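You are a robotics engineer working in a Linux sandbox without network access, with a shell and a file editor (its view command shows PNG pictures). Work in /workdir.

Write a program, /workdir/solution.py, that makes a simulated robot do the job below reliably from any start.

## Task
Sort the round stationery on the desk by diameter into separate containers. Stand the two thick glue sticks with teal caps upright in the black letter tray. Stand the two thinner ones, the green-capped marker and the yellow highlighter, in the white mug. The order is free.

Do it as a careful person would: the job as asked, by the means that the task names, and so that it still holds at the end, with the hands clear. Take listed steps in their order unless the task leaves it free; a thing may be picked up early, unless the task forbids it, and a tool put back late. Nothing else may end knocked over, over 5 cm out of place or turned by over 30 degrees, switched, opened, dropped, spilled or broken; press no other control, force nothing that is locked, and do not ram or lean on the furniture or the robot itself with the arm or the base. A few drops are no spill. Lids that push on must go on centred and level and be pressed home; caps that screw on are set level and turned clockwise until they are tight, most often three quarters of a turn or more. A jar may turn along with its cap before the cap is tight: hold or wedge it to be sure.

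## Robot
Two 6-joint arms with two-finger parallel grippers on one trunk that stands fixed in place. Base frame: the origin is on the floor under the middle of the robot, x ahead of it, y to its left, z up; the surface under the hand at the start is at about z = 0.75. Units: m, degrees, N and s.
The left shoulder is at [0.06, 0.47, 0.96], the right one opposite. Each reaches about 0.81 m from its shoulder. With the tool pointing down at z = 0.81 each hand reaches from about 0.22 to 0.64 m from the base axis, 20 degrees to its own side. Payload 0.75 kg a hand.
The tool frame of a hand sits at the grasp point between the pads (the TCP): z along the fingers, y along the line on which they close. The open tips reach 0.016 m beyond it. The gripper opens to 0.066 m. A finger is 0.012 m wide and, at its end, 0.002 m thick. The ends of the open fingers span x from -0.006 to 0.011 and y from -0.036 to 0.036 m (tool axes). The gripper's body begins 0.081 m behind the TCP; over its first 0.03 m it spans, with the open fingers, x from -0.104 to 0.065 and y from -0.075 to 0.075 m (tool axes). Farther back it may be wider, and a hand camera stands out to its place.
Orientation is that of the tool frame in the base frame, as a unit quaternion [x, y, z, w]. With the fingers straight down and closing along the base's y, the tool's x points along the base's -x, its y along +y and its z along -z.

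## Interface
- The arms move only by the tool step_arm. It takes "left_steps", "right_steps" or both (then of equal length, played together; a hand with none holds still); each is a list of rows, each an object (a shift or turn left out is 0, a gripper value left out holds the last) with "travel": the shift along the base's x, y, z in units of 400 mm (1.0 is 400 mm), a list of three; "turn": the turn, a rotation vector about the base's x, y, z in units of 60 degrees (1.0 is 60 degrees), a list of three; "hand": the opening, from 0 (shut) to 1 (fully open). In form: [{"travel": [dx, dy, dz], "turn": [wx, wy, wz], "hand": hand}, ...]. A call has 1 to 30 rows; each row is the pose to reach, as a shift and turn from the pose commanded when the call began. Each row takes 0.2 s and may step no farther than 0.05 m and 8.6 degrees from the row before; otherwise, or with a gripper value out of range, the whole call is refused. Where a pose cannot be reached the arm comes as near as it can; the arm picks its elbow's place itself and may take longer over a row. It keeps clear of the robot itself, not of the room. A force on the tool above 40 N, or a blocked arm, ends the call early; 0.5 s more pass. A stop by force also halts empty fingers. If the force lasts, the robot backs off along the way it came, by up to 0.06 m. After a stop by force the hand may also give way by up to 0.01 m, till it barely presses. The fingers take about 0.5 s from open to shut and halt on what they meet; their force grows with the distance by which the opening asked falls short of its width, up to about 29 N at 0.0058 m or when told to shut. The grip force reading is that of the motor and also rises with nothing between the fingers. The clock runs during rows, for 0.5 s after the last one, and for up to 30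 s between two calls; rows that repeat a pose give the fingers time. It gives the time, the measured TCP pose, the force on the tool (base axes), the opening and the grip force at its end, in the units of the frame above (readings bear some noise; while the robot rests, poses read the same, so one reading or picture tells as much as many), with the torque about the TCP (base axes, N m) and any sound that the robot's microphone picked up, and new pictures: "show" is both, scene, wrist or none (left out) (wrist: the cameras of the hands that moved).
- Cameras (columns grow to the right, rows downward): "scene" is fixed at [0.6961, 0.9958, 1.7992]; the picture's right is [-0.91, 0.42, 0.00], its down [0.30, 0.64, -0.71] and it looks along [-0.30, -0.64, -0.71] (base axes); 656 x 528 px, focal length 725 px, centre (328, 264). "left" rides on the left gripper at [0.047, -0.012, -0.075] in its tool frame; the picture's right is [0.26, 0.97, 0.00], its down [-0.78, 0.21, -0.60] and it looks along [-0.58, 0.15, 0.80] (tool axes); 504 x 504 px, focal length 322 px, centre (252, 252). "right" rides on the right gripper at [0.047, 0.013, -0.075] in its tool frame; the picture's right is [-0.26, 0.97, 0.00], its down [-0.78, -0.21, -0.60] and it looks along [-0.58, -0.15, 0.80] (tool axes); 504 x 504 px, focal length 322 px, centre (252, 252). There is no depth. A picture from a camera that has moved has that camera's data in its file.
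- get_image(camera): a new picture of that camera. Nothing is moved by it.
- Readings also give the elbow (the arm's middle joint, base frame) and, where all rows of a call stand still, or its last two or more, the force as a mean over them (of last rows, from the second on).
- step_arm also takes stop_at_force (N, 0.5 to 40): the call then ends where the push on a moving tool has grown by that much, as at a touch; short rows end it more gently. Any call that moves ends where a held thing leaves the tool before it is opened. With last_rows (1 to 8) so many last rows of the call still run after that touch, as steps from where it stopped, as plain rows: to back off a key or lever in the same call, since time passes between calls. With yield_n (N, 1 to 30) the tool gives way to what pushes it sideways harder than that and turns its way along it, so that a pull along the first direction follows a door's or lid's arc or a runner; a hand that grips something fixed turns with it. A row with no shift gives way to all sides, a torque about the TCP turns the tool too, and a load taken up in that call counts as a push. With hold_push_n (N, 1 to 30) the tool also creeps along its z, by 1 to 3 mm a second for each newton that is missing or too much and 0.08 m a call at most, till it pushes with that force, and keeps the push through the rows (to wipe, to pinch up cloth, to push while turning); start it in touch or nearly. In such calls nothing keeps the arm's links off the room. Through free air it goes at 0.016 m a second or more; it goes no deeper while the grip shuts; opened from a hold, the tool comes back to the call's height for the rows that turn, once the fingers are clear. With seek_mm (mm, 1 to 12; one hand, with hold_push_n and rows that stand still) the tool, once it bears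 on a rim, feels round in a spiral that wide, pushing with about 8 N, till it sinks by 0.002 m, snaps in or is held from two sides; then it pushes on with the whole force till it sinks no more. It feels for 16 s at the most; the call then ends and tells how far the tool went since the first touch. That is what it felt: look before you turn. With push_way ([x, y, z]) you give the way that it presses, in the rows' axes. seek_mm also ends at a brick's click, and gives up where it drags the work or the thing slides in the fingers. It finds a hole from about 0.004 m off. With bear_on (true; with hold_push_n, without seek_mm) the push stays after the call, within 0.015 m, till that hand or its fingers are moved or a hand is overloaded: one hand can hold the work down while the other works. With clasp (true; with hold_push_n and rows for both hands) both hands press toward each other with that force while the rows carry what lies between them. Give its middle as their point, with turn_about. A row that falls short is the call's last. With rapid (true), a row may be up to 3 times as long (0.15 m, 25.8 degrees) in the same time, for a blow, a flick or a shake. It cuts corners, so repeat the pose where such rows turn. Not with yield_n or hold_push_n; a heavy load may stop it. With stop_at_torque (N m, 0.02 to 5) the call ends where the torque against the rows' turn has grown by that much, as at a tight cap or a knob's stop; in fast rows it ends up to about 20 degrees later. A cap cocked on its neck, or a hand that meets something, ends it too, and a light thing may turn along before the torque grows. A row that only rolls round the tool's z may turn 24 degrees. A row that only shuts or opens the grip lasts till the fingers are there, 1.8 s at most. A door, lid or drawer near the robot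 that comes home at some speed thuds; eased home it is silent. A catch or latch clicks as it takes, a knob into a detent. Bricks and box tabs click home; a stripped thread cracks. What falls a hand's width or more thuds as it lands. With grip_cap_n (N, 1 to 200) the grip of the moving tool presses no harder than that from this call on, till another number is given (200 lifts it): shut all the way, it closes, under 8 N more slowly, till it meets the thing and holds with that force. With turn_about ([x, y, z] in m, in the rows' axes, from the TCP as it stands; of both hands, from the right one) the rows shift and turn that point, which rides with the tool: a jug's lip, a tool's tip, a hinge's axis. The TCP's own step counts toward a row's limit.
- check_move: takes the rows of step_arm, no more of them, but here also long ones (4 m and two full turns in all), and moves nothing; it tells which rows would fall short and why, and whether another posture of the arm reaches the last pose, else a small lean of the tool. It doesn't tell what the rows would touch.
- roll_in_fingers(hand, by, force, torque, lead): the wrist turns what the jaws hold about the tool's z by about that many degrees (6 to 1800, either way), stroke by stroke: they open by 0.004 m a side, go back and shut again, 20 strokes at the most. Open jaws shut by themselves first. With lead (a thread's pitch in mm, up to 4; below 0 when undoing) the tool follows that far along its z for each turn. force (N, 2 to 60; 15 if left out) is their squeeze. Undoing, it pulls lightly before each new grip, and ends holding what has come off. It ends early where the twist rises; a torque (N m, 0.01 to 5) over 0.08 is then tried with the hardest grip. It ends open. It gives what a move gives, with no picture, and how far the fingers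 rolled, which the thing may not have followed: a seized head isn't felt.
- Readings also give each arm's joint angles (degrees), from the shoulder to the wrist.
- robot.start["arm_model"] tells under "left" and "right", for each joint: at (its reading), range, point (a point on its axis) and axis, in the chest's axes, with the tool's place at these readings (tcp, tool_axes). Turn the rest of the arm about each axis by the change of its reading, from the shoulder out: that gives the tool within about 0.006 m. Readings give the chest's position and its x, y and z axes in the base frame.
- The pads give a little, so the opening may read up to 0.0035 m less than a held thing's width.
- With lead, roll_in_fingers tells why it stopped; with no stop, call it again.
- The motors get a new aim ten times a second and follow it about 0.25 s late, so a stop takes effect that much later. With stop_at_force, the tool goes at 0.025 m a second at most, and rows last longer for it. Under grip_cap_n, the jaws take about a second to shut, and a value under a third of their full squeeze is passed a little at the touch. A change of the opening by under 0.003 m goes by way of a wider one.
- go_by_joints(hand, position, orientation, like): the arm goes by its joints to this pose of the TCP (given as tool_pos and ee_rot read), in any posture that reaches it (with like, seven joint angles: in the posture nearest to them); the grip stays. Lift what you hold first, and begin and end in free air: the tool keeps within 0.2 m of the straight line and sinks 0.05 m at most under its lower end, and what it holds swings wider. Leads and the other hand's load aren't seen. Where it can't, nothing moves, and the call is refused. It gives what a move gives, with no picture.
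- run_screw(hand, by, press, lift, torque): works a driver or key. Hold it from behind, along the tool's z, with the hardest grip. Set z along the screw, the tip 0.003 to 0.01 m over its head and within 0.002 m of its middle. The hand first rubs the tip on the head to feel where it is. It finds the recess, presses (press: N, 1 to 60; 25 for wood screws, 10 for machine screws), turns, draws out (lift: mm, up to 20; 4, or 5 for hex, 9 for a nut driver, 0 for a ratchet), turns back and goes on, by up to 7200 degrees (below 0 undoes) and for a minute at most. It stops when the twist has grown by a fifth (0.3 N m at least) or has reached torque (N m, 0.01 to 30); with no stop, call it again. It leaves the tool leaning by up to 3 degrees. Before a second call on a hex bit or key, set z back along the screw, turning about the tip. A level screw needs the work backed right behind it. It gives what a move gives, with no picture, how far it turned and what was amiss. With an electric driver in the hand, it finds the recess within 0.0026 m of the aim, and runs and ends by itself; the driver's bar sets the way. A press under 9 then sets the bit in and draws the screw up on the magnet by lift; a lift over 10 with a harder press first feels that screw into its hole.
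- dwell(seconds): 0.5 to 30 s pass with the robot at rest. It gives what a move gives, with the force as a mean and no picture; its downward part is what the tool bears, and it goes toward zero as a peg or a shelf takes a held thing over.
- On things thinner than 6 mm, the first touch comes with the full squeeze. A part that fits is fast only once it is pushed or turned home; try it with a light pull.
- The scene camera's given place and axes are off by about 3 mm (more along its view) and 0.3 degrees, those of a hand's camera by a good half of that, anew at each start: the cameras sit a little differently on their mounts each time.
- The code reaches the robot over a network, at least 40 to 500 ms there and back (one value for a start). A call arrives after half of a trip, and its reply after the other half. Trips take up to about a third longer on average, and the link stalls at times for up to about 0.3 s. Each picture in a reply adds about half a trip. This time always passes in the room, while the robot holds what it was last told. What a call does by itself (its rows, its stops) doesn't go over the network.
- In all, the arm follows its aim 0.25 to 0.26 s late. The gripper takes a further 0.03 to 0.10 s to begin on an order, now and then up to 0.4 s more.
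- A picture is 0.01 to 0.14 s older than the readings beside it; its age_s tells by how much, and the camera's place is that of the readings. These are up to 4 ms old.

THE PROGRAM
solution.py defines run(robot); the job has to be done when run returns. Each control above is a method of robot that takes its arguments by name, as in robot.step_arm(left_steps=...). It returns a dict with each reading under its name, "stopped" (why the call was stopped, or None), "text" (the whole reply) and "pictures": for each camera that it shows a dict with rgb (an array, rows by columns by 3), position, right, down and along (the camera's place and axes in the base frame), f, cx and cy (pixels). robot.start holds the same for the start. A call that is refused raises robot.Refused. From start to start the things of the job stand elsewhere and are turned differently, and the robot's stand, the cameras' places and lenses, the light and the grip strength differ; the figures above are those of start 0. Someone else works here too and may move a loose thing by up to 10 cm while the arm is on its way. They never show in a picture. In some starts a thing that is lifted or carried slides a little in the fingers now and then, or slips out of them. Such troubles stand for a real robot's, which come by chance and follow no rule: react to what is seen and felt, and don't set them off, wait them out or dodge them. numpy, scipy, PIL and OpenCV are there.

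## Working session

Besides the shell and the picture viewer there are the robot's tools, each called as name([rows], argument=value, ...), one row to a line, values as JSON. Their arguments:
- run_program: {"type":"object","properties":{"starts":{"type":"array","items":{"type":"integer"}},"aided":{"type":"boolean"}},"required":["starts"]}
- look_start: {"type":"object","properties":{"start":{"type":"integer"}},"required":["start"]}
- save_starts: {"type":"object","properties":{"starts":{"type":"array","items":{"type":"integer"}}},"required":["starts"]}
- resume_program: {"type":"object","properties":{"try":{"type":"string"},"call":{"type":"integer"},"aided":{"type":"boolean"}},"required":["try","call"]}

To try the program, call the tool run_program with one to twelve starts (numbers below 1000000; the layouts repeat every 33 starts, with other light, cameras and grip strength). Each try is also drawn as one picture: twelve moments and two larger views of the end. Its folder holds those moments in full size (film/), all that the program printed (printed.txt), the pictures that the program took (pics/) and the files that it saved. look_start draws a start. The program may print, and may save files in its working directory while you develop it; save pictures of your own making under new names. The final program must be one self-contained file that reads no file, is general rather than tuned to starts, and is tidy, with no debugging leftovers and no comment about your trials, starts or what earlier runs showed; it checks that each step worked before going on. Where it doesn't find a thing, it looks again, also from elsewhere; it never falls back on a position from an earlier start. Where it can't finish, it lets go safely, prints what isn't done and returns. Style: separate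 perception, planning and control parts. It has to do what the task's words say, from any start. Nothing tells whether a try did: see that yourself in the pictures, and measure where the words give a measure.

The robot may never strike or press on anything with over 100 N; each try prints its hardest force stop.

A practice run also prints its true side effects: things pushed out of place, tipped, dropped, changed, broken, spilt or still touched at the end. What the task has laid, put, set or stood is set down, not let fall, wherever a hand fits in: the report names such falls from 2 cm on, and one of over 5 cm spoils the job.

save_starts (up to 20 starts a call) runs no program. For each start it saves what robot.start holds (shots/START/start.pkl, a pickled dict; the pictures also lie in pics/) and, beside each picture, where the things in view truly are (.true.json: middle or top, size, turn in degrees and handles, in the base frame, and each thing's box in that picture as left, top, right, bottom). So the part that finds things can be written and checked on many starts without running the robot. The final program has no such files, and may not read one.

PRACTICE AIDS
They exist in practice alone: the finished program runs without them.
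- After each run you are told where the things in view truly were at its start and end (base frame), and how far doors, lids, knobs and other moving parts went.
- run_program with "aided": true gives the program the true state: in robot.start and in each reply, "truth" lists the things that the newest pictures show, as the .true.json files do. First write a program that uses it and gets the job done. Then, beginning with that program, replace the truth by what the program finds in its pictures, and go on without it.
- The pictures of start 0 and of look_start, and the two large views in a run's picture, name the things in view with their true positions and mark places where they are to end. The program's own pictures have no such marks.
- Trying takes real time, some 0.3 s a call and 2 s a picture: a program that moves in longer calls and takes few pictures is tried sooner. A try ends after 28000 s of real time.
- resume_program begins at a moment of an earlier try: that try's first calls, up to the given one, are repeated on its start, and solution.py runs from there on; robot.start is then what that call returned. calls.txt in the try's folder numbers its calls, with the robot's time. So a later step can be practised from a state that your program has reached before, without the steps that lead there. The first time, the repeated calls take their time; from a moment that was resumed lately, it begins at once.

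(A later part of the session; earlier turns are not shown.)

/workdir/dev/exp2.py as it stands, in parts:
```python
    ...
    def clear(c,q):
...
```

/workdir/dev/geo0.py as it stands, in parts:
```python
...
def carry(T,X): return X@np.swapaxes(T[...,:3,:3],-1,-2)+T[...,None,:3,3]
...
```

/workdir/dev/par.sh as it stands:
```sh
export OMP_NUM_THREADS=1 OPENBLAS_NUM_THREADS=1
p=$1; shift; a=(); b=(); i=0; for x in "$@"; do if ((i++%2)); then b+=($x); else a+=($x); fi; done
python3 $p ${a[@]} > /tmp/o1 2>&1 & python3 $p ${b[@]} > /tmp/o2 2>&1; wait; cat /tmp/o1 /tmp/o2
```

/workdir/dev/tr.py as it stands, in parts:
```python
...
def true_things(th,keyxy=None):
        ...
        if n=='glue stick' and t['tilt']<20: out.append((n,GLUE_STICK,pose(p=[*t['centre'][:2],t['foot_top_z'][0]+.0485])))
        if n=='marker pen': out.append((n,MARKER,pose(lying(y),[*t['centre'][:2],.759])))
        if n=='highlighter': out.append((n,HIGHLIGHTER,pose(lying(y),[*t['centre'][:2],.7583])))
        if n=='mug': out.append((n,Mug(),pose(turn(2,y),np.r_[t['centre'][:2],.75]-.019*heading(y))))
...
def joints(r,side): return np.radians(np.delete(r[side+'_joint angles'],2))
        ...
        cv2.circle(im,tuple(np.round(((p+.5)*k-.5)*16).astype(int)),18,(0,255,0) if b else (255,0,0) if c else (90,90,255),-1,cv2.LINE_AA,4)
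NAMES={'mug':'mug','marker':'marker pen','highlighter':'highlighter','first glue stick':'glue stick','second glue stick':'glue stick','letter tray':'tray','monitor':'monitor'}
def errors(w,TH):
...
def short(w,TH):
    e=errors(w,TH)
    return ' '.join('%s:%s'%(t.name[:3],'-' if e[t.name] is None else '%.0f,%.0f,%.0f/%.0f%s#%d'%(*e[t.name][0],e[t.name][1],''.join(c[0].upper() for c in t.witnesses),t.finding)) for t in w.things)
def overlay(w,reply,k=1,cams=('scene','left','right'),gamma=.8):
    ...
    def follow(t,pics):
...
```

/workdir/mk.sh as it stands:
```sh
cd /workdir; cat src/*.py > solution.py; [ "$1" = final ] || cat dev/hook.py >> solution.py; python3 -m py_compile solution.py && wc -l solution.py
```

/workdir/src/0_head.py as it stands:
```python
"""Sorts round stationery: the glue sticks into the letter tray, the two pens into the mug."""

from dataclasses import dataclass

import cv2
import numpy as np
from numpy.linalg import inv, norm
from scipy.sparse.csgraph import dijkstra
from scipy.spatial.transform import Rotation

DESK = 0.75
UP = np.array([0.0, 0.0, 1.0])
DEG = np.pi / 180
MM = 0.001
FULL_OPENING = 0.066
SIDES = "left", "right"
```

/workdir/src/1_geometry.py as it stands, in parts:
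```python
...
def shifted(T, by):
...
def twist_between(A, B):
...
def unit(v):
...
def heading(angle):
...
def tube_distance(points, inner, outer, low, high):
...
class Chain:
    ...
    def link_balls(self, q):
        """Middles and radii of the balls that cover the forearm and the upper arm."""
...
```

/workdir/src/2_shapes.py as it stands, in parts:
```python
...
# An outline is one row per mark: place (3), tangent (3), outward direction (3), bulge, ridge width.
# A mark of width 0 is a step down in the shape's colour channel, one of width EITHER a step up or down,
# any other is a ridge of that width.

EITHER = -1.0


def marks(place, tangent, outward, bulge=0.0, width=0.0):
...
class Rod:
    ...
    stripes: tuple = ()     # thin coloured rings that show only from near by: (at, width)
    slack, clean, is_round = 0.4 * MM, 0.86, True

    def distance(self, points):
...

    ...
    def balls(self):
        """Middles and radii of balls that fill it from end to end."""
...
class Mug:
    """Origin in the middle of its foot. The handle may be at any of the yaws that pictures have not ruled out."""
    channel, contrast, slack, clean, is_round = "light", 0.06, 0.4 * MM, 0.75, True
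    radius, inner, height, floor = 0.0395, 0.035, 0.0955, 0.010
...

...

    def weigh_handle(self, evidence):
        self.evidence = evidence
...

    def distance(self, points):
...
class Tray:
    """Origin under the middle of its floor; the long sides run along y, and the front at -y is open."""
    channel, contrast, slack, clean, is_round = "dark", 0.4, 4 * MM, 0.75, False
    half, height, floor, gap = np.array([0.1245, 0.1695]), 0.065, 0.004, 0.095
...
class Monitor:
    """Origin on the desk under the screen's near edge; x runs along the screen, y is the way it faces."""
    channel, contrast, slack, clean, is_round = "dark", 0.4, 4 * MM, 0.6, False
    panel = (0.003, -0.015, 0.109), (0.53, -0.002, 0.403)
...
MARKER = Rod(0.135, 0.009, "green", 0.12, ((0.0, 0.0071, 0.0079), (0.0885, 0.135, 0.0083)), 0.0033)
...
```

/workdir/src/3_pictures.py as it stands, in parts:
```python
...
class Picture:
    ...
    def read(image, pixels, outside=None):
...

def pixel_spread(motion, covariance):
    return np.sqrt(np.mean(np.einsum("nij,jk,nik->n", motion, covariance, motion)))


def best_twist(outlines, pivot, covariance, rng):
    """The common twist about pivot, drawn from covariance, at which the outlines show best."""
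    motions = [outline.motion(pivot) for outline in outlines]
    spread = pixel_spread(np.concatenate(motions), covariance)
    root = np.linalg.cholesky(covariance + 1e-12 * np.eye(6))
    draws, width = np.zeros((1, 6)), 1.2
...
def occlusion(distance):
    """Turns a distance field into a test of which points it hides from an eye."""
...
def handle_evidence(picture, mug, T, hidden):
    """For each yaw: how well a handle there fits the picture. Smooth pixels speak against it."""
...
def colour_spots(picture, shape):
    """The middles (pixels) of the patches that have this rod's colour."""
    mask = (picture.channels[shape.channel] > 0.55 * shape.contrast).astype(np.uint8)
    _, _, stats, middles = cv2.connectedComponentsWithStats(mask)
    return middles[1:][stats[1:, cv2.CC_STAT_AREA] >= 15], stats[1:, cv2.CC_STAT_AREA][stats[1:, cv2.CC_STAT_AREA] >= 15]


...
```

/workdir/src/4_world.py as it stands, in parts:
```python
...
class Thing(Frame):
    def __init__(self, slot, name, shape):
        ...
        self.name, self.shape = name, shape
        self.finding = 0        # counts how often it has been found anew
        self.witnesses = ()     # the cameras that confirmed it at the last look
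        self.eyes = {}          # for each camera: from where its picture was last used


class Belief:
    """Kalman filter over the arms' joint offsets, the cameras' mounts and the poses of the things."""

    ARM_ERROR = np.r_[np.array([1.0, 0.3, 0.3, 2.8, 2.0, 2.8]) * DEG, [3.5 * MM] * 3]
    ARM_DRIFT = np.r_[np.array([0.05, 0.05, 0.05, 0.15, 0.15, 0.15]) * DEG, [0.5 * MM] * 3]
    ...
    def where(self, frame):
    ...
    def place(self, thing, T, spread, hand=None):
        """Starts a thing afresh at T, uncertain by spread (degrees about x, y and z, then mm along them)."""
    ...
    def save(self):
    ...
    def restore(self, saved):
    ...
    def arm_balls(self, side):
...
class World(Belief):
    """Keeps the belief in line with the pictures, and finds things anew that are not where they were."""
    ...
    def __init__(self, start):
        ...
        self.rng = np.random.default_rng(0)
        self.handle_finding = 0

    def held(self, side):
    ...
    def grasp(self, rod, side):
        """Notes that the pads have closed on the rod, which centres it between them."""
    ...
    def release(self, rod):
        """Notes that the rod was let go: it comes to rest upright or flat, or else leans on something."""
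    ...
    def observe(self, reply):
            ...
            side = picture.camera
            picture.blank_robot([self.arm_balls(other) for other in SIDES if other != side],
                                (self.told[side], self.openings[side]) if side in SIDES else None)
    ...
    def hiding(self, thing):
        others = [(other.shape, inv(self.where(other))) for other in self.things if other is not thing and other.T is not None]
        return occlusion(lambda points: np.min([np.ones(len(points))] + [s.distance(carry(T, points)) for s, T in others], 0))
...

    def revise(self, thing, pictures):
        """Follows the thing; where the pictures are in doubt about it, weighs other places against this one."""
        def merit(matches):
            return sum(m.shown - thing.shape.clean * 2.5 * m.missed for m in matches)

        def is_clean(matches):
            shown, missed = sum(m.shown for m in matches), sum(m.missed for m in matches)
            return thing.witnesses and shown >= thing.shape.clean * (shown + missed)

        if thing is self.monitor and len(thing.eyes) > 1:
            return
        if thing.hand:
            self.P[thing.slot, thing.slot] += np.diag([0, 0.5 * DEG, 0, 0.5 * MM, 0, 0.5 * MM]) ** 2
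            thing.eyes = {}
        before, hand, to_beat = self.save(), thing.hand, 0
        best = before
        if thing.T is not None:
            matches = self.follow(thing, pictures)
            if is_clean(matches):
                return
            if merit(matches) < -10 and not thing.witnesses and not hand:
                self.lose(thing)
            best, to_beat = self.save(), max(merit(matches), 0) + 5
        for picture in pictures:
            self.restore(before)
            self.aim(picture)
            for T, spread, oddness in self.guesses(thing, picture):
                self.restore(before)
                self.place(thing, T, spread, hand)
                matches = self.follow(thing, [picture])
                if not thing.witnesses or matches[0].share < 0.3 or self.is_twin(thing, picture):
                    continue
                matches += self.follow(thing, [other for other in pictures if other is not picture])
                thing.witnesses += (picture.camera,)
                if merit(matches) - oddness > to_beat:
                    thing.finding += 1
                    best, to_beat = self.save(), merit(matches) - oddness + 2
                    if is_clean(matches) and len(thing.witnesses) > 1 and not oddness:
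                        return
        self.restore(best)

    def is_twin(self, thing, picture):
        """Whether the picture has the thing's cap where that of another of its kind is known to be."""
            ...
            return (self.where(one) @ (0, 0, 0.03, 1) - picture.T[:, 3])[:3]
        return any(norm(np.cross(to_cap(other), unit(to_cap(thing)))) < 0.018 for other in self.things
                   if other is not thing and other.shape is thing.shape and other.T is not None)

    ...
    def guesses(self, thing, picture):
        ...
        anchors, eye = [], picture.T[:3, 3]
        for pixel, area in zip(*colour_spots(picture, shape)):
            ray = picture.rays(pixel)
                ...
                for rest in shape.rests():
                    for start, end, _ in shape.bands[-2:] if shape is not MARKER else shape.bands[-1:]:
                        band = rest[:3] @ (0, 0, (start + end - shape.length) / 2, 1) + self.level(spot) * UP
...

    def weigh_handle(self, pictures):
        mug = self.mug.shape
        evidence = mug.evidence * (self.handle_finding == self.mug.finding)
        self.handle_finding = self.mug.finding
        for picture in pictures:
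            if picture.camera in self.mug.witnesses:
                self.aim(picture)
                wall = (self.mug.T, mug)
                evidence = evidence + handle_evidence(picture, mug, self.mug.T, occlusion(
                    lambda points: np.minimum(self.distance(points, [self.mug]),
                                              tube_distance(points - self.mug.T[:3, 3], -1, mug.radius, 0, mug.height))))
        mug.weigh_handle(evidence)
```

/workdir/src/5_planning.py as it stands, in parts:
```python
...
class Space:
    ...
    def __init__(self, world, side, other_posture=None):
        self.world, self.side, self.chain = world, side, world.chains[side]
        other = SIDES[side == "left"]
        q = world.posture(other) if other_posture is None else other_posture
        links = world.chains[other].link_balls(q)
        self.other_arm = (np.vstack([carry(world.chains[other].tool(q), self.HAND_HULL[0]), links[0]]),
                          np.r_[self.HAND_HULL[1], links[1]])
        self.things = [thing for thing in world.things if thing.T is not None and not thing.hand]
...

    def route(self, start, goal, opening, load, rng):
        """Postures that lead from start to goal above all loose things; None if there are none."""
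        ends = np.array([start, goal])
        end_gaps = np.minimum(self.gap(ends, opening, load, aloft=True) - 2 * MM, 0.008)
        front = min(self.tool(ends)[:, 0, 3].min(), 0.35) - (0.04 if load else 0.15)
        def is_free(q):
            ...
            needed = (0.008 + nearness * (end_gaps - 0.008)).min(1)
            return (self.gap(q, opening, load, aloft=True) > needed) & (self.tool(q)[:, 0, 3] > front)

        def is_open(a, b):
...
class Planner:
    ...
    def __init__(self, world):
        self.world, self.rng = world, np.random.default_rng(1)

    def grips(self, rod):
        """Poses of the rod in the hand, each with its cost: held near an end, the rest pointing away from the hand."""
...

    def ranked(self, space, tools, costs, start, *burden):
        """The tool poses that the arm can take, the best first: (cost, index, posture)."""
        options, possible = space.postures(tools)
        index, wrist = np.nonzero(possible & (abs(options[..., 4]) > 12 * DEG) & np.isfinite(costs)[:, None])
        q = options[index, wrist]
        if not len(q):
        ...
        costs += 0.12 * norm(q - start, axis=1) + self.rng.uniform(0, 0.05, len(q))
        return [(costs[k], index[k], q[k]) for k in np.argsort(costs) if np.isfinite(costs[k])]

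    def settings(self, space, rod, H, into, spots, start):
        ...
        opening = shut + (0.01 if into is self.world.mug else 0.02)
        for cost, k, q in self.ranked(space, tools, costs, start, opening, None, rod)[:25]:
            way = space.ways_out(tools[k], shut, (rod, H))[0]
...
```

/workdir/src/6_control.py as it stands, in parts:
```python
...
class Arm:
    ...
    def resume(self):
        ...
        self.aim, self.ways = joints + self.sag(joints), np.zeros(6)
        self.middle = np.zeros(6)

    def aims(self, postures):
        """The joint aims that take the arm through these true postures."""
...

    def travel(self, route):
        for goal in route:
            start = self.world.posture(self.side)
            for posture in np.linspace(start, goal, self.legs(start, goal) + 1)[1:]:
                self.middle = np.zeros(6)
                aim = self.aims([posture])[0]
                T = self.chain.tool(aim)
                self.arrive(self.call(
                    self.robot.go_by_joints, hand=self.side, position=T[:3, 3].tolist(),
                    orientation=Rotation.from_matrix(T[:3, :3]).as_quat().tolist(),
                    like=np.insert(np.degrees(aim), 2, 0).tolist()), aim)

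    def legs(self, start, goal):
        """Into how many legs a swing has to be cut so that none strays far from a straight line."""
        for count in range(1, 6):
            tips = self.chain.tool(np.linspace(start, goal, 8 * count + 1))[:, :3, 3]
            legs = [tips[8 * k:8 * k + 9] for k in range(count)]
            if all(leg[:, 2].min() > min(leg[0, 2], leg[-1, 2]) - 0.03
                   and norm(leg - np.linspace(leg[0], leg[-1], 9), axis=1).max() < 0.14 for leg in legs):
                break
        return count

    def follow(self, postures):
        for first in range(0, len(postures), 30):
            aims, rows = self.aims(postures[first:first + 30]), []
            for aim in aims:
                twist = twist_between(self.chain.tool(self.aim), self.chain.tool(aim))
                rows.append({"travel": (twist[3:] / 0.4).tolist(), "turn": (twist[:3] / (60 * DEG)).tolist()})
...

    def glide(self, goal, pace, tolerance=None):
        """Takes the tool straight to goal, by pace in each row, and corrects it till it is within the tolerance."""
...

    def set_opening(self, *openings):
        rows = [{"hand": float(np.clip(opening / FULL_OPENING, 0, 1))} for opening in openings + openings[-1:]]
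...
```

```bash
cd /workdir; cp -r src /tmp/src_v1; mkdir -p old; cp -r src old/src_v1; python3 - <<'EOF'
import re
def sub(f,a,b,n=1):
    s=open(f).read();assert s.count(a)>=1,(f,a);assert n!=1 or s.count(a)==1,(f,a,s.count(a));open(f,'w').write(s.replace(a,b))
# ---- pictures
f='src/3_pictures.py'
sub(f,'''def pixel_spread(motion, covariance):
    return np.sqrt(np.mean(np.einsum("nij,jk,nik->n", motion, covariance, motion)))


''','')
sub(f,'''    spread = pixel_spread(np.concatenate(motions), covariance)
''','''    every = np.concatenate(motions)
    spread = np.sqrt(np.mean(np.einsum("nij,jk,nik->n", every, covariance, every)))
''')
sub(f,'''    """The middles (pixels) of the patches that have this rod's colour."""''','''    """The middle and the area (pixels) of each patch that has this rod's colour."""''')
sub(f,'''    return middles[1:][stats[1:, cv2.CC_STAT_AREA] >= 15], stats[1:, cv2.CC_STAT_AREA][stats[1:, cv2.CC_STAT_AREA] >= 15]
''','''    return [(middle, area) for middle, area in zip(middles[1:], stats[1:, cv2.CC_STAT_AREA]) if area >= 15]
''')
# ---- world
f='src/4_world.py'
sub(f,'''        self.finding = 0        # counts how often it has been found anew
''','')
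sub(f,'''        self.eyes = {}          # for each camera: from where its picture was last used
''','''        self.eyes = {}          # for each camera: from where its picture was last used

    @property
    def is_settled(self):
        """Whether two cameras have agreed on its place."""
        return self.T is not None and len(self.eyes) > 1
''')
sub(f,'''        self.handle_finding = 0
''','''        self.handle_weighed_at = np.zeros(3)
''')
s=open(f).read()
a=s.index('    def revise(');b=s.index('    def is_twin(')
s=s[:a]+'''    def revise(self, thing, pictures):
        """Follows the thing; where the pictures are in doubt about it, weighs other places against this one."""
        clean = thing.shape.clean

        def merit(matches):
            return sum(m.shown - 2.5 * clean * m.missed for m in matches)

        def is_clean(matches):
            return thing.witnesses and sum((1 - clean) * m.shown - clean * m.missed for m in matches) >= 0

        if thing.hand:
            self.P[thing.slot, thing.slot] += np.diag([0, 0.5 * DEG, 0, 0.5 * MM, 0, 0.5 * MM]) ** 2
            thing.eyes = {}
        before, hand, is_settled = self.save(), thing.hand, thing.is_settled
        best, to_beat = before, 0
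        if thing.T is not None:
            matches = self.follow(thing, pictures)
            is_denied = any(m.missed >= 10 and m.quality < 0.6 * clean for m in matches)
            if is_clean(matches) or is_settled and (thing is self.monitor or not is_denied):
                return
            if is_denied and merit(matches) < -10 and not thing.witnesses and not hand:
                self.lose(thing)
            best, to_beat = self.save(), max(merit(matches), 0) + (20 if is_settled and thing.witnesses else 5)
        for picture in pictures:
            self.restore(before)
            self.aim(picture)
            for T, spread, oddness in self.guesses(thing, picture):
                self.restore(before)
                self.place(thing, T, spread, hand)
                matches = self.follow(thing, [picture])
                if not thing.witnesses or matches[0].share < 0.3 or self.is_twin(thing, picture):
                    continue
                matches += self.follow(thing, [other for other in pictures if other is not picture])
                thing.witnesses += (picture.camera,)
                if merit(matches) - oddness > to_beat:
                    best, to_beat = self.save(), merit(matches) - oddness + 2
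                    if is_clean(matches) and len(thing.witnesses) > 1 and not oddness:
                        return
        self.restore(best)

'''+s[b:]
a=s.index('    def weigh_handle(')
s=s[:a]+'''    def weigh_handle(self, pictures):
        """Gathers what the pictures tell of the way that the mug's handle points."""
        if self.mug.T is None:
            return
        mug, foot = self.mug.shape, self.mug.T[:3, 3]
        evidence = mug.evidence * (norm(foot - self.handle_weighed_at) < 0.012)
        hidden = occlusion(lambda points: np.minimum(self.distance(points, [self.mug]),
                                                     tube_distance(points - foot, -1, mug.radius, 0, mug.height)))
        for picture in pictures:
            if picture.camera in self.mug.witnesses:
                self.aim(picture)
                evidence = evidence + handle_evidence(picture, mug, self.mug.T, hidden)
        mug.weigh_handle(evidence)
        self.handle_weighed_at = foot
'''
open(f,'w').write(s)
sub(f,"for pixel, area in zip(*colour_spots(picture, shape)):","for pixel, area in colour_spots(picture, shape):")
sub(f,"for start, end, _ in shape.bands[-2:] if shape is not MARKER else shape.bands[-1:]:","for start, end, _ in [band for band in shape.bands if band[1] - band[0] > 0.02]:")
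# ---- planning
f='src/5_planning.py'
sub(f,'''        """Postures that lead from start to goal above all loose things; None if there are none."""''',
'''        """Postures that lead from start to goal above all loose things; None if there are none.

        With a load, the wrist stays bent to the same side."""''')
sub(f,'''            return (self.gap(q, opening, load, aloft=True) > needed) & (self.tool(q)[:, 0, 3] > front)
''','''            is_bent = (load is None) | (q[:, 4] * np.sign(start[4]) > min(abs(start[4]) - DEG, 10 * DEG))
            return (self.gap(q, opening, load, aloft=True) > needed) & (self.tool(q)[:, 0, 3] > front) & is_bent
''')
sub(f,'''        self.world, self.rng = world, np.random.default_rng(1)
''','''        self.world, self.rng = world, np.random.default_rng(1)
        self.shunned = []       # moves that did not work out
''')
sub(f,'''    def ranked(self, space, tools, costs, start, *burden):''','''    def ranked(self, space, tools, costs, start, *burden, keep_wrist=False):''')
sub(f,'''        index, wrist = np.nonzero(possible & (abs(options[..., 4]) > 12 * DEG) & np.isfinite(costs)[:, None])
''','''        bend = options[..., 4] * np.sign(start[4]) if keep_wrist else abs(options[..., 4])
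        index, wrist = np.nonzero(possible & (bend > 12 * DEG) & np.isfinite(costs)[:, None])
''')
sub(f,'''        return [(costs[k], index[k], q[k]) for k in np.argsort(costs) if np.isfinite(costs[k])]
''','''        for move in self.shunned:
            likeness = np.sum(tools[index, :3, :3] * space.tool(move.posture)[:3, :3], (1, 2))
            costs += (move.side == space.side) * (likeness > 2.85)
        return [(costs[k], index[k], q[k]) for k in np.argsort(costs) if np.isfinite(costs[k])]
''')
sub(f,"self.ranked(space, tools, costs, start, opening, None, rod)[:25]:","self.ranked(space, tools, costs, start, opening, None, rod, keep_wrist=True)[:25]:")
# ---- control
f='src/6_control.py'
sub(f,'''        self.middle = np.zeros(6)

    def aims''','''        self.middle = self.middle_in_air = np.zeros(6)

    def aims''')
sub(f,'''    def travel(self, route):
        for goal in route:
            start = self.world.posture(self.side)
            for posture in np.linspace(start, goal, self.legs(start, goal) + 1)[1:]:
                self.middle = np.zeros(6)
                aim = self.aims([posture])[0]
                T = self.chain.tool(aim)
                self.arrive(self.call(
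                    self.robot.go_by_joints, hand=self.side, position=T[:3, 3].tolist(),
                    orientation=Rotation.from_matrix(T[:3, :3]).as_quat().tolist(),
                    like=np.insert(np.degrees(aim), 2, 0).tolist()), aim)
''','''    def travel(self, route):
        """Goes through the postures of a route: in short rows with a load, else by the joints."""
        for goal in route:
            start = self.world.posture(self.side)
            if self.world.held(self.side):
                self.follow(np.linspace(start, goal, self.rows(start, goal) + 1)[1:])
            else:
                for posture in np.linspace(start, goal, self.legs(start, goal) + 1)[1:]:
                    self.swing(posture)
        self.middle_in_air = self.middle

    def swing(self, posture):
        self.middle = np.zeros(6)
        aim = self.aims([posture])[0]
        T = self.chain.tool(aim)
        self.arrive(self.call(
            self.robot.go_by_joints, hand=self.side, position=T[:3, 3].tolist(),
            orientation=Rotation.from_matrix(T[:3, :3]).as_quat().tolist(),
            like=np.insert(np.degrees(aim), 2, 0).tolist()), aim)

    def rows(self, start, goal):
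        """How many rows a gentle swing takes."""
        tools = self.chain.tool(np.linspace(start, goal, 11))
        twists = np.array([twist_between(A, B) for A, B in zip(tools, tools[1:])])
        return 1 + int(max(10 * norm(twists[:, 3:], axis=1).max() / 0.02,
                           10 * norm(twists[:, :3], axis=1).max() / (4 * DEG), abs(goal - start).max() / (5 * DEG)))
''')
s=open(f).read()
a=s.index('    def glide(');b=s.index('    def set_opening(')
s=s[:a]+'''    def glide(self, goal, pace, passes, may_touch=False):
        """Takes the tool straight to goal, by pace in each row; further passes correct what it misses by."""
        space = Space(self.world, self.side)
        if not may_touch:
            self.middle = self.middle_in_air
        for _ in range(passes):
            posture = self.world.posture(self.side)
            twist = twist_between(space.tool(posture), goal)
            count = int(max(norm(twist[3:]) / pace, norm(twist[:3]) / (3 * DEG))) + 1
            line = space.line(posture, space.tool(posture), goal, count)
            if line is None:
                raise Setback(f"the {self.side} arm cannot go straight there")
            self.follow(line[1:])
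            if not may_touch:
                self.middle_in_air = self.middle
            if self.is_at(goal):
                return

    def is_at(self, goal, tolerance=0.002):
        miss = twist_between(self.world.tool(self.side), goal)
        return max(norm(miss[3:]), 0.08 * norm(miss[:3])) < tolerance

'''+s[b:]
open(f,'w').write(s)
EOF
cat > src/7_job.py <<'EOF'


# ---------------------------------------------------------------- the job

class Job:
    ROUNDS = 50
    SEARCH_POINTS = [(0.42, -0.05), (0.40, -0.35), (0.42, 0.30), (0.60, 0.05), (0.30, 0.10), (0.55, -0.30)]

    def __init__(self, robot):
        self.robot, self.world = robot, World(robot.start)
        self.planner = Planner(self.world)
        self.arms = {side: Arm(robot, self.world, side) for side in SIDES}
        self.rods = [*self.world.sticks, self.world.highlighter, self.world.marker]
        self.attempts = {rod: 0 for rod in self.rods}

    # Looking

    def look(self):
        self.world.observe(self.robot.step_arm(left_steps=[{}], right_steps=[{}], show="both"))

    def look_from_elsewhere(self, thing, hands, is_enough, views=3):
        """Takes a free hand's camera to other views of a thing, or over the desk, till is_enough() holds."""
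        tried, points = [], [np.array([x, y, DESK + 0.04]) for x, y in self.SEARCH_POINTS]
        while not is_enough() and (points if thing.T is None else views):
            if thing.T is None:
                point = points.pop(0)
            else:
                point, views = self.world.where(thing)[:3, 3] + thing.shape.focus * UP, views - 1
            for side in sorted(hands, key=lambda side: norm(self.world.chains[side].shoulder - point)):
                route, eye = self.planner.plan_view(side, point, tried)
                if route:
                    tried.append(eye)
                    self.arms[side].set_opening(FULL_OPENING)
                    self.arms[side].travel(route)
                    self.look()
                    break

    def make_sure_of(self, thing):
        """Sees to it that two cameras have placed the thing and, if it is loose, that it is in sight now."""
        self.look_from_elsewhere(thing, SIDES, lambda: thing.is_settled and (
            thing.witnesses or thing is self.world.monitor))
        if thing.T is None:
            raise Setback(f"the {thing.name} is not to be seen")

    # Moving

    def check_load(self, side):
        rod = self.world.held(side)
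        if rod and self.world.openings[side] < rod.shape.radius:
            self.world.lose(rod)
            raise Setback(f"the {rod.name} slipped out of the hand")

    def withdraw(self, side, without=None):
        """Brings a hand, and what it holds, straight up above all loose things."""
        space, posture, opening = Space(self.world, side), self.world.posture(side), self.world.openings[side]
        tool = space.tool(posture)
        ways = space.ways_out(tool, opening, space.load(), True)
        rod = self.world.held(side)
        if rod and self.world.mug.T is not None and norm((self.world.where(rod) - self.world.mug.T)[:2, 3]) < 0.035:
            axis = self.world.where(rod)[:3, 2]
            ways = [axis * ways[0][2] / axis[2]] * int(abs(axis[2]) > 0.8) + ways
        if ways[0][2] > 0.008:
            way = space.way_out(posture, tool, ways, opening, space.load(), without)[0]
            if way is None:
                raise Setback(f"the {side} hand has no way up")
            self.arms[side].glide(shifted(tool, way), 0.01, 1)

    def park(self, side):
        """Takes an empty hand to its lookout. Returns whether it had to move."""
        world = self.world
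        if world.held(side) or abs(world.posture(side) - Planner.LOOKOUT).max() < 6 * DEG:
            return False
        route = Space(world, side).route(world.posture(side), Planner.LOOKOUT, FULL_OPENING, None, self.planner.rng)
        if not route:
            raise Setback(f"the {side} arm has no way back")
        self.arms[side].travel(route)
        self.arms[side].set_opening(FULL_OPENING)
        return True

    def approach(self, move):
        """Takes the hand in to the goal in stages, and checks before each that all is still as planned."""
        world, arm, rod, anchor = self.world, self.arms[move.side], move.rod, move.anchor
        planned, is_setting = anchor.T, bool(rod.hand)

        def has_moved():
            if anchor.T is None:
                return True
            change = twist_between(planned, anchor.T)
            return norm(change[3:]) > 0.012 + 5 * anchor.shape.slack or norm(change[:3]) > 12 * DEG

        self.planner.shunned.append(move)
        arm.travel(move.route)
        near = unit(move.way_out) * min(0.025 if is_setting else 0.045, norm(move.way_out))
        for stage, short in enumerate((near, 0 * near, 0 * near)):
            self.look()
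            self.check_load(move.side)
            for thing in {anchor, rod} - {world.monitor} if stage == 0 else ():
                self.look_from_elsewhere(thing, [other(move.side)], lambda: thing.witnesses or has_moved(), 2)
            if has_moved():
                self.planner.shunned.pop()
                raise Setback(f"the {anchor.name} is not where it was")
            goal = anchor.T @ move.goal @ (inv(rod.T) if is_setting else np.eye(4))
            if stage == 2 and arm.is_at(goal, 0.003):
                break
            space, posture = Space(world, move.side), world.posture(move.side)
            for start, end in ((shifted(goal, short), goal), (space.tool(posture), shifted(goal, short))):
                line = space.line(posture, start, end)
                if line is None or space.gap(line[1:], world.openings[move.side], space.load(), rod).min() < -0.003:
                    raise Setback(f"the way in with the {rod.name} is not free")
            if stage == 0:
                arm.glide(shifted(goal, short), 0.012, 3)
            else:
                arm.glide(goal, 0.005, 3 - stage, may_touch=True)

    def pick_up(self, move):
        world, arm, rod = self.world, self.arms[move.side], move.rod
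        self.park(other(move.side))
        arm.set_opening(move.opening)
        self.approach(move)
        width = 2 * rod.shape.radius
        arm.set_opening(width + 0.006, width, 0, 0)
        if abs(world.openings[move.side] - width + 0.002) > 0.004:
            arm.set_opening(move.opening)
            raise Setback(f"the fingers did not close on the {rod.name}")
        self.planner.shunned.clear()
        world.grasp(rod, move.side)
        self.withdraw(move.side)
        self.look()
        self.check_load(move.side)

    def set_down(self, side):
        """Sets what a hand holds into its container or, where that cannot be reached, on the desk."""
        world, rod = self.world, self.world.held(side)
        home = world.home(rod)
        self.look_from_elsewhere(home, [other(side)], lambda: home.is_settled, 2)
        self.park(other(side))
        move = home.T is not None and self.planner.plan_setting(side, home) or self.planner.plan_setting(side, None)
        if not move:
            raise Setback(f"there is no way to set the {rod.name} down")
        self.approach(move)
        self.planner.shunned.clear()
        self.let_go(side, move.opening)
        self.look()

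    def let_go(self, side, opening):
        rod = self.world.held(side)
        self.world.release(rod)
        self.arms[side].set_opening(2 * rod.shape.radius, rod.shape.radius + opening / 2, opening)
        self.withdraw(side, rod)

    def recover(self):
        """After a setback: brings the hands clear and looks afresh."""
        for step in (self.check_load, self.withdraw):
            for side in SIDES:
                try:
                    step(side)
                except Setback as setback:
                    print(setback)
        self.look()

    def give_up(self):
        """Lowers whatever is still held onto what lies under it, lets go and takes the hands away."""
        for side in SIDES:
            try:
                if self.world.held(side):
                    space = Space(self.world, side)
                    self.arms[side].glide(space.lowered(self.world.posture(side)), 0.008, 1, may_touch=True)
                    self.let_go(side, self.world.openings[side] + 0.015)
                self.park(side)
            except Setback as setback:
                print(setback)

    def next_step(self):
        """Does the next thing that needs doing. Returns whether all is done."""
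        world = self.world
        for side in SIDES:
            if world.held(side):
                self.set_down(side)
                return False
        waiting = [rod for rod in self.rods if not world.is_home(rod)]
        if not waiting or any(thing.T is None for thing in world.things):
            if sum(self.park(side) for side in SIDES):
                self.look()
                waiting = [rod for rod in self.rods if not world.is_home(rod)]
        if not waiting:
            for rod in self.rods:
                self.make_sure_of(rod)
            for side in SIDES:
                self.park(side)
            return all(world.is_home(rod) for rod in self.rods)
        rod = min(waiting, key=lambda rod: self.attempts[rod] // 3)
        self.attempts[rod] += 1
        for thing in (world.monitor, world.home(rod), rod):
            self.make_sure_of(thing)
        if not world.is_home(rod) and world.home(rod).T is not None:
            move = self.planner.plan_grasp(rod, world.home(rod)) or self.planner.plan_grasp(rod, None)
            if not move:
                raise Setback(f"there is no way to grasp the {rod.name}")
            self.pick_up(move)
        return False

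    def sort(self):
        self.world.observe({**self.robot.start, "pictures": {"scene": self.robot.start["pictures"]["scene"]}})
        self.world.lose(self.world.tray)
        troubled = False
        for _ in range(self.ROUNDS):
            try:
                if troubled:
                    self.recover()
                troubled = False
                if self.next_step():
                    print("Done: the glue sticks stand in the letter tray and the pens in the mug.")
                    return
            except Setback as setback:
                print(setback)
                troubled = True
        self.give_up()
        print("Not done:", ", ".join(rod.name for rod in self.rods if not self.world.is_home(rod)))


def run(robot):
    Job(robot).sort()
EOF
python3 - <<'EOF'
def sub(f,a,b,n=1):
    s=open(f).read();assert s.count(a)>=1,(f,a);assert n!=1 or s.count(a)==1,(f,a,s.count(a));open(f,'w').write(s.replace(a,b))
sub('/workdir/src/0_head.py','''SIDES = "left", "right"
''','''SIDES = "left", "right"


def other(side):
    return SIDES[side == "left"]
''')
f='/workdir/src/2_shapes.py'
sub(f,'''    slack, clean, is_round = 0.4 * MM, 0.86, True''','''    slack, clean, is_round, focus = 0.4 * MM, 0.86, True, 0.02''')
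sub(f,'''is_round = "light", 0.06, 0.4 * MM, 0.75, True''','''is_round, focus = "light", 0.06, 0.4 * MM, 0.75, True, 0.09''')
sub(f,'''is_round = "dark", 0.4, 4 * MM, 0.75, False''','''is_round, focus = "dark", 0.4, 4 * MM, 0.75, False, 0.03''')
sub(f,'''is_round = "dark", 0.4, 4 * MM, 0.6, False''','''is_round, focus = "dark", 0.4, 4 * MM, 0.6, False, 0.15''')
sub(f,'''# A mark of width 0 is a step down in the shape's colour channel, one of width EITHER a step up or down,
# any other is a ridge of that width.
''','''# A mark of width 0 is a step down in the shape's colour channel, one of width EITHER a step up or down,
# any other is a ridge of that width.
# Each shape also tells: the channel in which it shows and its contrast there, how far its true outline may lie
# from the model's (slack), what share of its marks show in a clear view (clean), whether it is round about its z,
# and how far above its origin a camera should aim (focus).
''')
f='/workdir/src/4_world.py'
sub(f,'''[self.arm_balls(other) for other in SIDES if other != side]''','''[self.arm_balls(arm) for arm in SIDES if arm != side]''')
sub(f,'''        others = [(other.shape, inv(self.where(other))) for other in self.things if other is not thing and other.T is not None]''',
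'''        others = [(one.shape, inv(self.where(one))) for one in self.things if one is not thing and one.T is not None]''')
sub(f,'''[other for other in pictures if other is not picture]''','''[one for one in pictures if one is not picture]''')
sub(f,'''        return any(norm(np.cross(to_cap(other), unit(to_cap(thing)))) < 0.018 for other in self.things
                   if other is not thing and other.shape is thing.shape and other.T is not None)''','''        return any(norm(np.cross(to_cap(twin), unit(to_cap(thing)))) < 0.018 for twin in self.things
                   if twin is not thing and twin.shape is thing.shape and twin.T is not None)''')
f='/workdir/src/5_planning.py'
sub(f,'''        other = SIDES[side == "left"]
        q = world.posture(other) if other_posture is None else other_posture
        links = world.chains[other].link_balls(q)
        self.other_arm = (np.vstack([carry(world.chains[other].tool(q), self.HAND_HULL[0]), links[0]]),
                          np.r_[self.HAND_HULL[1], links[1]])''','''        chain, q = world.chains[other(side)], world.posture(other(side)) if other_posture is None else other_posture
        links = chain.link_balls(q)
        self.other_arm = (np.vstack([carry(chain.tool(q), self.HAND_HULL[0]), links[0]]),
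                          np.r_[self.HAND_HULL[1], links[1]])''')
sub(f,'''    def route(self, start''','''    def lowered(self, posture):
        """The lowest pose straight under the tool's at which neither the hand nor its load runs into anything."""
        (rod, H), T = self.load(), self.tool(posture)
        middles, radii = rod.shape.balls()
        while True:
            lower = shifted(T, -0.003 * UP)
            line, places = self.line(posture, T, lower), carry(lower @ H, middles)
            if (line is None or self.gap(line[1:], 2 * rod.shape.radius, (rod, H)).min() < -0.003
                    or np.min(places[:, 2] - radii) < self.world.level(places[0])):
                return T
            posture, T = line[-1], lower

    def route(self, start''')
EOF
cat > dev/hook.py <<'EOF'


# ---- development harness
import pickle, time, traceback, builtins
_NAMES={'mug':'mug','marker':'marker pen','highlighter':'highlighter','first glue stick':'glue stick','second glue stick':'glue stick','letter tray':'tray','monitor':'right monitor power key'}
_LINES=[]
def _log(*a): _LINES.append(' '.join(str(x) for x in a))
def _pack(r,k):
    if not isinstance(r,dict): return r
    r=dict(r)
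    if r.get('pictures'):
        pickle.dump({c:{**p,'rgb':cv2.imencode('.png',np.ascontiguousarray(p['rgb']))[1].tobytes()} for c,p in r['pictures'].items()},open('look_%03d.pkl'%k,'wb'))
        r['pictures']=k
    return r
class _Rec:
    def __init__(s,robot): s.r=robot;s.start=robot.start;s.Refused=robot.Refused;s.log=[('start',{},_pack(robot.start,0))]
    def __getattr__(s,n):
        def f(**k):
            try: r=getattr(s.r,n)(**k)
            except s.Refused as e: s.log.append((n,k,str(e)));raise
            s.log.append((n,k,_pack(r,len(s.log))));return r
        return f
def _short(w,r):
    out=[]
    for t in w.things:
        tag=t.name[:3]+('@' if t.hand else ':')
        if t.T is None: out.append(tag+'-');continue
        E=w.where(t);c=[]
        for x in r.get('truth',[]):
            if x['name']==_NAMES[t.name]:
                p=np.array(x.get('centre',x.get('top')),float)
                if t is w.mug: p=p-.019*heading(x['yaw']*DEG)-.0475*UP
                if t is w.tray: p=p-.004*UP
                if t is w.monitor: p=p+[-.04,.002,-.116]
                c.append(E[:3,3]-p)
        e='%.0f,%.0f,%.0f'%tuple(min(c,key=norm)/MM+0) if c else '(%.0f,%.0f,%.0f)'%tuple(E[:3,3]/MM)
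        a=np.degrees(np.arccos(np.clip(E[2,2],-1,1)))
        out.append(tag+e.replace('-0','0')+''.join(sorted(c[0].upper() for c in t.witnesses))+('^%d'%a if isinstance(t.shape,Rod) and 3<a and abs(a-90*(not t.shape.stripes))>3 else ''))
    return ' '.join(out)
def _instrument(n):
    global print
    def print(*a,**k): _log('[%d] !!'%n(),*a);builtins.print('[%d]'%n(),*a)
    ob=World.observe
    def observe(w,r):
        t=time.process_time();ob(w,r);_log(' [%d] look %.0fs'%(n(),time.process_time()-t),_short(w,r))
    World.observe=observe
    gl=Arm.glide
    def glide(a,goal,*x,**y):
        k=n();gl(a,goal,*x,**y);m=twist_between(a.world.tool(a.side),goal)
        _log(' [%d] glide x%d miss %s %.1fdeg'%(n(),n()-k,(m[3:]/MM).round(1),norm(m[:3])/DEG))
    Arm.glide=glide
    ap=Job.approach
    def approach(j,m):
        T=m.anchor.T@m.goal@(inv(m.rod.T) if m.rod.hand else np.eye(4))
        _log('[%d] %s %s %s cost %.1f tilt %.0f q %s route %d open %.0f at %s'%(n(),'SET' if m.rod.hand else 'PICK',m.rod.name,m.side,m.cost,np.degrees(np.arccos(np.clip(-T[2,2],-1,1))*-np.sign(T[2,0])),np.degrees(m.posture).round().astype(int),len(m.route),m.opening/MM,(T[:3,3]/MM).round().astype(int)),'in '+m.anchor.name)
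        def held():
            if m.rod.hand: _log('   held',(m.rod.T[:3,3]/MM).round(1),'%.1f'%np.degrees(np.arctan2(m.rod.T[0,2],m.rod.T[2,2])),'width %.1f'%(j.world.openings[m.side]/MM))
        held();ap(j,m);held()
    Job.approach=approach
    pv=Planner.plan_view
    def plan_view(p,side,point,tried):
        r=pv(p,side,point,tried);_log('[%d] VIEW'%n(),side,(point/MM).round(),r[0] is not None);return r
    Planner.plan_view=plan_view
_run=run
def run(robot):
    rec=_Rec(robot);_instrument(lambda:len(rec.log)-1)
    try: _run(rec)
    except Exception: print(traceback.format_exc())
    finally: pickle.dump(rec.log,open('log.pkl','wb'));open('trace.txt','w').write('\n'.join(_LINES)+'\n')
EOF
sed -i "s/,''.join(c\[0\].upper() for c in t.witnesses),t.finding))/,''.join(c[0].upper() for c in t.witnesses),0))/" dev/tr.py
bash mk.sh; cd dev; time bash par.sh t_plan.py $(seq 0 32)
```

```text
1711 solution.py
0 l c1.2 tilt22 q5=46 r1 o46>c0.5 tilt22 q5=62 r1 | l c2.2 tilt7 q5=60 r1 o46>c1.8 tilt7 q5=65 r1 | r c3.4 tilt45 q5=-57 r1 o38>c2.2 tilt-40 q5=-54 r2 | l c4.0 tilt14 q5=61 r1 o39>c3.2 tilt-80 q5=42 r2 9s
2 l c0.9 tilt7 q5=62 r1 o46>c0.4 tilt7 q5=63 r1 | l c2.3 tilt29 q5=50 r1 o46>c1.8 tilt29 q5=68 r1 | r c7.9 tilt-19 q5=64 r1 o27>c2.4 tilt70 q5=80 r2 | r c6.1 tilt0 q5=82 r1 o39>c3.1 tilt85 q5=114 r2 11s
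4 l c1.4 tilt37 q5=41 r1 o46>c0.5 tilt37 q5=92 r1 | l c3.1 tilt45 q5=36 r1 o46>c2.0 tilt44 q5=78 r1 | r c3.1 tilt30 q5=66 r1 o38>c2.3 tilt-54 q5=81 r2 | r c4.6 tilt0 q5=89 r1 o39>c3.0 tilt84 q5=76 r2 9s
6 l c0.8 tilt0 q5=58 r1 o46>c0.4 tilt0 q5=72 r1 | l c2.2 tilt22 q5=48 r1 o46>c1.8 tilt22 q5=65 r1 | r c3.9 tilt22 q5=91 r1 o38>c2.6 tilt-56 q5=52 r2 | l c4.3 tilt0 q5=83 r1 o39>c3.2 tilt84 q5=35 r1 8s
8 l c1.1 tilt15 q5=58 r1 o46>c0.5 tilt14 q5=61 r1 | l c2.2 tilt7 q5=62 r1 o46>c1.8 tilt7 q5=73 r1 | r c3.7 tilt45 q5=-50 r1 o38>c2.5 tilt-40 q5=-60 r3 | r c3.9 tilt0 q5=81 r1 o39>c3.1 tilt95 q5=61 r2 11s
10 l c1.3 tilt37 q5=42 r1 o46>c0.5 tilt37 q5=56 r1 | l c4.6 tilt67 q5=37 r1 o46>c2.1 tilt67 q5=90 r2 | r c3.5 tilt45 q5=-45 r1 o38>c2.1 tilt-40 q5=-56 r2 | r c3.9 tilt7 q5=57 r1 o39>c3.0 tilt-87 q5=57 r2 8s
12 l c0.8 tilt22 q5=47 r1 o46>c0.4 tilt22 q5=59 r1 | l c2.6 tilt37 q5=39 r1 o46>c2.0 tilt37 q5=92 r1 | r c4.0 tilt-7 q5=55 r1 o38>c2.2 tilt77 q5=30 r2 | r c3.3 tilt22 q5=58 r1 o39>c2.5 tilt-72 q5=49 r2 6s
14 l c0.8 tilt15 q5=54 r1 o46>c0.4 tilt15 q5=59 r1 | l c3.9 tilt37 q5=33 r1 o46>c2.0 tilt37 q5=76 r1 | r c5.4 tilt37 q5=89 r1 o38>c2.1 tilt-47 q5=67 r2 DOWN | r c3.2 tilt22 q5=76 r1 o39>c2.6 tilt-72 q5=73 r2 9s
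16 l c0.8 tilt7 q5=62 r1 o46>c0.4 tilt7 q5=66 r1 | l c3.2 tilt37 q5=37 r1 o46>c2.0 tilt37 q5=89 r2 | r c4.6 tilt0 q5=80 r1 o38>c2.7 tilt84 q5=48 r3 | r c4.4 tilt0 q5=86 r1 o39>c3.2 tilt95 q5=59 r1 20s
18 l c1.1 tilt7 q5=70 r1 o46>c0.4 tilt7 q5=71 r1 | l c2.2 tilt22 q5=66 r1 o46>c1.7 tilt22 q5=99 r1 | r c4.1 tilt7 q5=54 r1 o38>c2.7 tilt-71 q5=50 r2 | r c3.6 tilt0 q5=75 r1 o39>c3.0 tilt95 q5=68 r2 12s
20 l c1.1 tilt7 q5=60 r1 o46>c0.4 tilt7 q5=66 r1 | l c2.3 tilt15 q5=57 r1 o46>c1.8 tilt14 q5=67 r1 | r c6.0 tilt7 q5=54 r1 o38>c2.7 tilt-71 q5=62 r2 DOWN | r c3.7 tilt30 q5=88 r1 o39>c2.5 tilt-65 q5=69 r2 8s
22 l c1.1 tilt22 q5=47 r1 o46>c0.5 tilt22 q5=62 r1 | l c3.2 tilt37 q5=42 r1 o46>c2.0 tilt37 q5=81 r1 | r c5.8 tilt45 q5=-35 r1 o38>c2.1 tilt-39 q5=-52 r1 DOWN | r c4.0 tilt0 q5=65 r1 o39>c3.0 tilt84 q5=73 r2 12s
24 l c0.8 tilt15 q5=58 r1 o46>c0.4 tilt14 q5=63 r1 | l c3.4 tilt37 q5=39 r1 o46>c1.9 tilt37 q5=57 r1 | r c5.1 tilt30 q5=68 r1 o38>c2.3 tilt-54 q5=53 r2 DOWN | r c3.4 tilt14 q5=55 r1 o39>c2.7 tilt-80 q5=62 r2 8s
26 l c0.9 tilt7 q5=55 r1 o46>c0.4 tilt7 q5=63 r1 | l c2.1 tilt22 q5=58 r1 o46>c1.8 tilt22 q5=75 r1 | r c3.1 tilt37 q5=93 r1 o38>c2.4 tilt-47 q5=54 r3 | r c3.5 tilt22 q5=82 r1 o39>c2.7 tilt-72 q5=74 r2 16s
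28 l c1.2 tilt22 q5=49 r1 o46>c0.5 tilt22 q5=70 r1 | l c3.3 tilt37 q5=39 r1 o46>c1.9 tilt37 q5=67 r1 | r c3.4 tilt45 q5=-59 r1 o38>c2.2 tilt-40 q5=-59 r1 | r c4.3 tilt0 q5=63 r1 o39>c3.5 tilt-85 q5=60 r2 8s
30 l c0.8 tilt7 q5=51 r1 o46>c0.4 tilt7 q5=63 r1 | l c2.3 tilt15 q5=48 r1 o46>c1.9 tilt14 q5=72 r1 | r c3.8 tilt45 q5=-49 r1 o38>c2.3 tilt-40 q5=-55 r1 | r c4.0 tilt0 q5=80 r1 o39>c3.1 tilt84 q5=54 r2 9s
32 l c1.4 tilt22 q5=48 r1 o46>c0.5 tilt22 q5=62 r1 | l c2.2 tilt15 q5=53 r1 o46>c1.9 tilt14 q5=67 r1 | r c3.3 tilt-30 q5=89 r1 o38>c2.1 tilt54 q5=77 r2 | r c4.8 tilt0 q5=65 r1 o39>c3.3 tilt95 q5=87 r2 8s
1 l c1.5 tilt22 q5=50 r1 o46>c0.6 tilt22 q5=59 r1 | l c2.2 tilt7 q5=66 r1 o46>c1.8 tilt7 q5=69 r1 | r c5.0 tilt37 q5=69 r1 o38>c2.1 tilt-47 q5=78 r2 DOWN | r c3.6 tilt-7 q5=82 r1 o39>c2.9 tilt77 q5=68 r2 9s
3 l c0.8 tilt15 q5=50 r1 o46>c0.5 tilt14 q5=62 r1 | l c2.5 tilt29 q5=39 r1 o46>c2.0 tilt29 q5=96 r2 | r c3.5 tilt37 q5=91 r1 o38>c2.3 tilt-47 q5=74 r2 | r c3.6 tilt14 q5=83 r1 o39>c2.9 tilt-80 q5=55 r1 8s
5 l c0.8 tilt7 q5=58 r1 o46>c0.4 tilt7 q5=65 r1 | l c3.0 tilt45 q5=38 r1 o46>c2.1 tilt45 q5=76 r1 | r c4.8 tilt0 q5=59 r1 o38>c2.7 tilt78 q5=89 r2 | r c3.5 tilt22 q5=91 r1 o39>c2.7 tilt-72 q5=95 r1 7s
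7 l c0.8 tilt7 q5=61 r1 o46>c0.4 tilt7 q5=66 r1 | RELAY r c2.0 tilt37 q5=36 r1 o46 | r c5.5 tilt-15 q5=78 r1 o38>c2.7 tilt70 q5=36 r2 DOWN | r c3.5 tilt-7 q5=61 r1 o39>c2.7 tilt77 q5=39 r2 9s
9 l c1.4 tilt37 q5=39 r1 o46>c0.5 tilt37 q5=57 r1 | r c3.4 tilt37 q5=65 r1 o46>c2.8 tilt37 q5=56 r1 | r c3.4 tilt-30 q5=101 r1 o38>c2.1 tilt54 q5=95 r3 | r c3.8 tilt14 q5=88 r1 o39>c2.8 tilt-80 q5=97 r2 15s
11 l c0.8 tilt7 q5=62 r1 o46>c0.4 tilt7 q5=65 r1 | l c2.5 tilt29 q5=48 r1 o46>c1.9 tilt29 q5=80 r1 | r c4.0 tilt22 q5=96 r1 o38>c2.7 tilt-62 q5=64 r2 | r c3.6 tilt14 q5=66 r1 o39>c2.8 tilt-80 q5=56 r1 8s
13 l c0.8 tilt15 q5=53 r1 o46>c0.4 tilt14 q5=66 r1 | l c2.9 tilt37 q5=37 r1 o46>c1.9 tilt37 q5=72 r1 | r c3.3 tilt-14 q5=86 r1 o38>c2.5 tilt70 q5=58 r2 | r c3.4 tilt-7 q5=61 r1 o39>c2.6 tilt87 q5=57 r2 9s
15 l c0.8 tilt15 q5=55 r1 o46>c0.5 tilt14 q5=64 r1 | l c2.7 tilt37 q5=41 r1 o46>c2.0 tilt37 q5=97 r2 | r c3.1 tilt37 q5=75 r1 o38>c2.1 tilt-47 q5=52 r3 | r c3.7 tilt0 q5=78 r1 o39>c2.9 tilt94 q5=67 r2 8s
17 l c0.8 tilt7 q5=65 r1 o46>c0.4 tilt7 q5=64 r1 | l c3.2 tilt59 q5=39 r1 o46>c2.0 tilt59 q5=83 r1 | r c7.2 tilt-19 q5=68 r1 o27>c2.3 tilt70 q5=96 r3 | r c3.4 tilt14 q5=59 r1 o39>c2.8 tilt-70 q5=54 r1 12s
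19 l c1.4 tilt45 q5=43 r1 o46>c0.5 tilt44 q5=92 r2 | l c3.1 tilt52 q5=37 r1 o46>c2.0 tilt52 q5=68 r1 | r c3.4 tilt37 q5=79 r1 o38>c2.1 tilt-47 q5=81 r2 | r c3.4 tilt0 q5=75 r1 o39>c2.9 tilt95 q5=109 r2 9s
21 l c0.8 tilt22 q5=57 r1 o46>c0.4 tilt22 q5=65 r1 | l c5.1 tilt45 q5=26 r1 o46>c2.1 tilt44 q5=106 r2 | r c5.1 tilt37 q5=65 r1 o38>c2.1 tilt-47 q5=73 r2 DOWN | r c3.3 tilt22 q5=75 r1 o39>c2.7 tilt-72 q5=46 r1 12s
23 l c1.8 tilt29 q5=44 r1 o46>c0.5 tilt29 q5=65 r1 | l c2.3 tilt15 q5=59 r1 o46>c1.8 tilt14 q5=70 r1 | r c3.4 tilt37 q5=103 r1 o38>c2.1 tilt-47 q5=83 r2 | r c3.8 tilt-14 q5=89 r1 o39>c2.6 tilt80 q5=116 r1 9s
25 l c1.1 tilt29 q5=38 r1 o46>c0.5 tilt29 q5=80 r1 | l c2.4 tilt29 q5=43 r1 o46>c1.9 tilt29 q5=89 r1 | r c3.2 tilt37 q5=-55 r1 o38>c2.3 tilt-47 q5=-55 r2 | r c3.7 tilt7 q5=60 r1 o39>c3.1 tilt-87 q5=59 r2 6s
27 l c0.9 tilt7 q5=62 r1 o46>c0.3 tilt7 q5=74 r1 | l c2.3 tilt29 q5=45 r1 o46>c1.8 tilt29 q5=75 r1 | r c3.4 tilt45 q5=-52 r1 o38>c2.2 tilt-40 q5=-58 r2 | r c4.8 tilt0 q5=90 r1 o39>c3.0 tilt95 q5=77 r2 9s
29 l c1.0 tilt22 q5=67 r1 o46>c0.4 tilt22 q5=60 r1 | l c2.2 tilt0 q5=76 r1 o46>c1.8 tilt0 q5=78 r1 | r c8.8 tilt0 q5=75 r1 o38>c4.2 tilt79 q5=87 r2 DOWN | r c5.8 tilt15 q5=84 r1 o39>c2.7 tilt-80 q5=95 r2 DOWN 12s
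31 l c1.0 tilt29 q5=41 r1 o46>c0.6 tilt29 q5=94 r1 | l c2.3 tilt29 q5=42 r1 o46>c1.9 tilt29 q5=80 r1 | r c3.7 tilt37 q5=71 r1 o38>c2.7 tilt-57 q5=56 r3 | r c4.4 tilt14 q5=63 r1 o39>c3.4 tilt-80 q5=41 r2 7s
real	2m54.291s
user	5m15.821s
sys	0m3.587s
```

```bash
cd /workdir; python3 - <<'EOF'
f='src/7_job.py';s=open(f).read()
a='''            for thing in {anchor, rod} - {world.monitor} if stage == 0 else ():
                self.look_from_elsewhere(thing, [other(move.side)], lambda: thing.witnesses or has_moved(), 2)
'''
b='''            for thing in dict.fromkeys([anchor, rod]):
                if stage == 0 and thing is not world.monitor:
                    self.look_from_elsewhere(thing, [other(move.side)], lambda: thing.witnesses or has_moved(), 2)
'''
assert a in s;open(f,'w').write(s.replace(a,b))
EOF
bash mk.sh
```

```text
1712 solution.py
```

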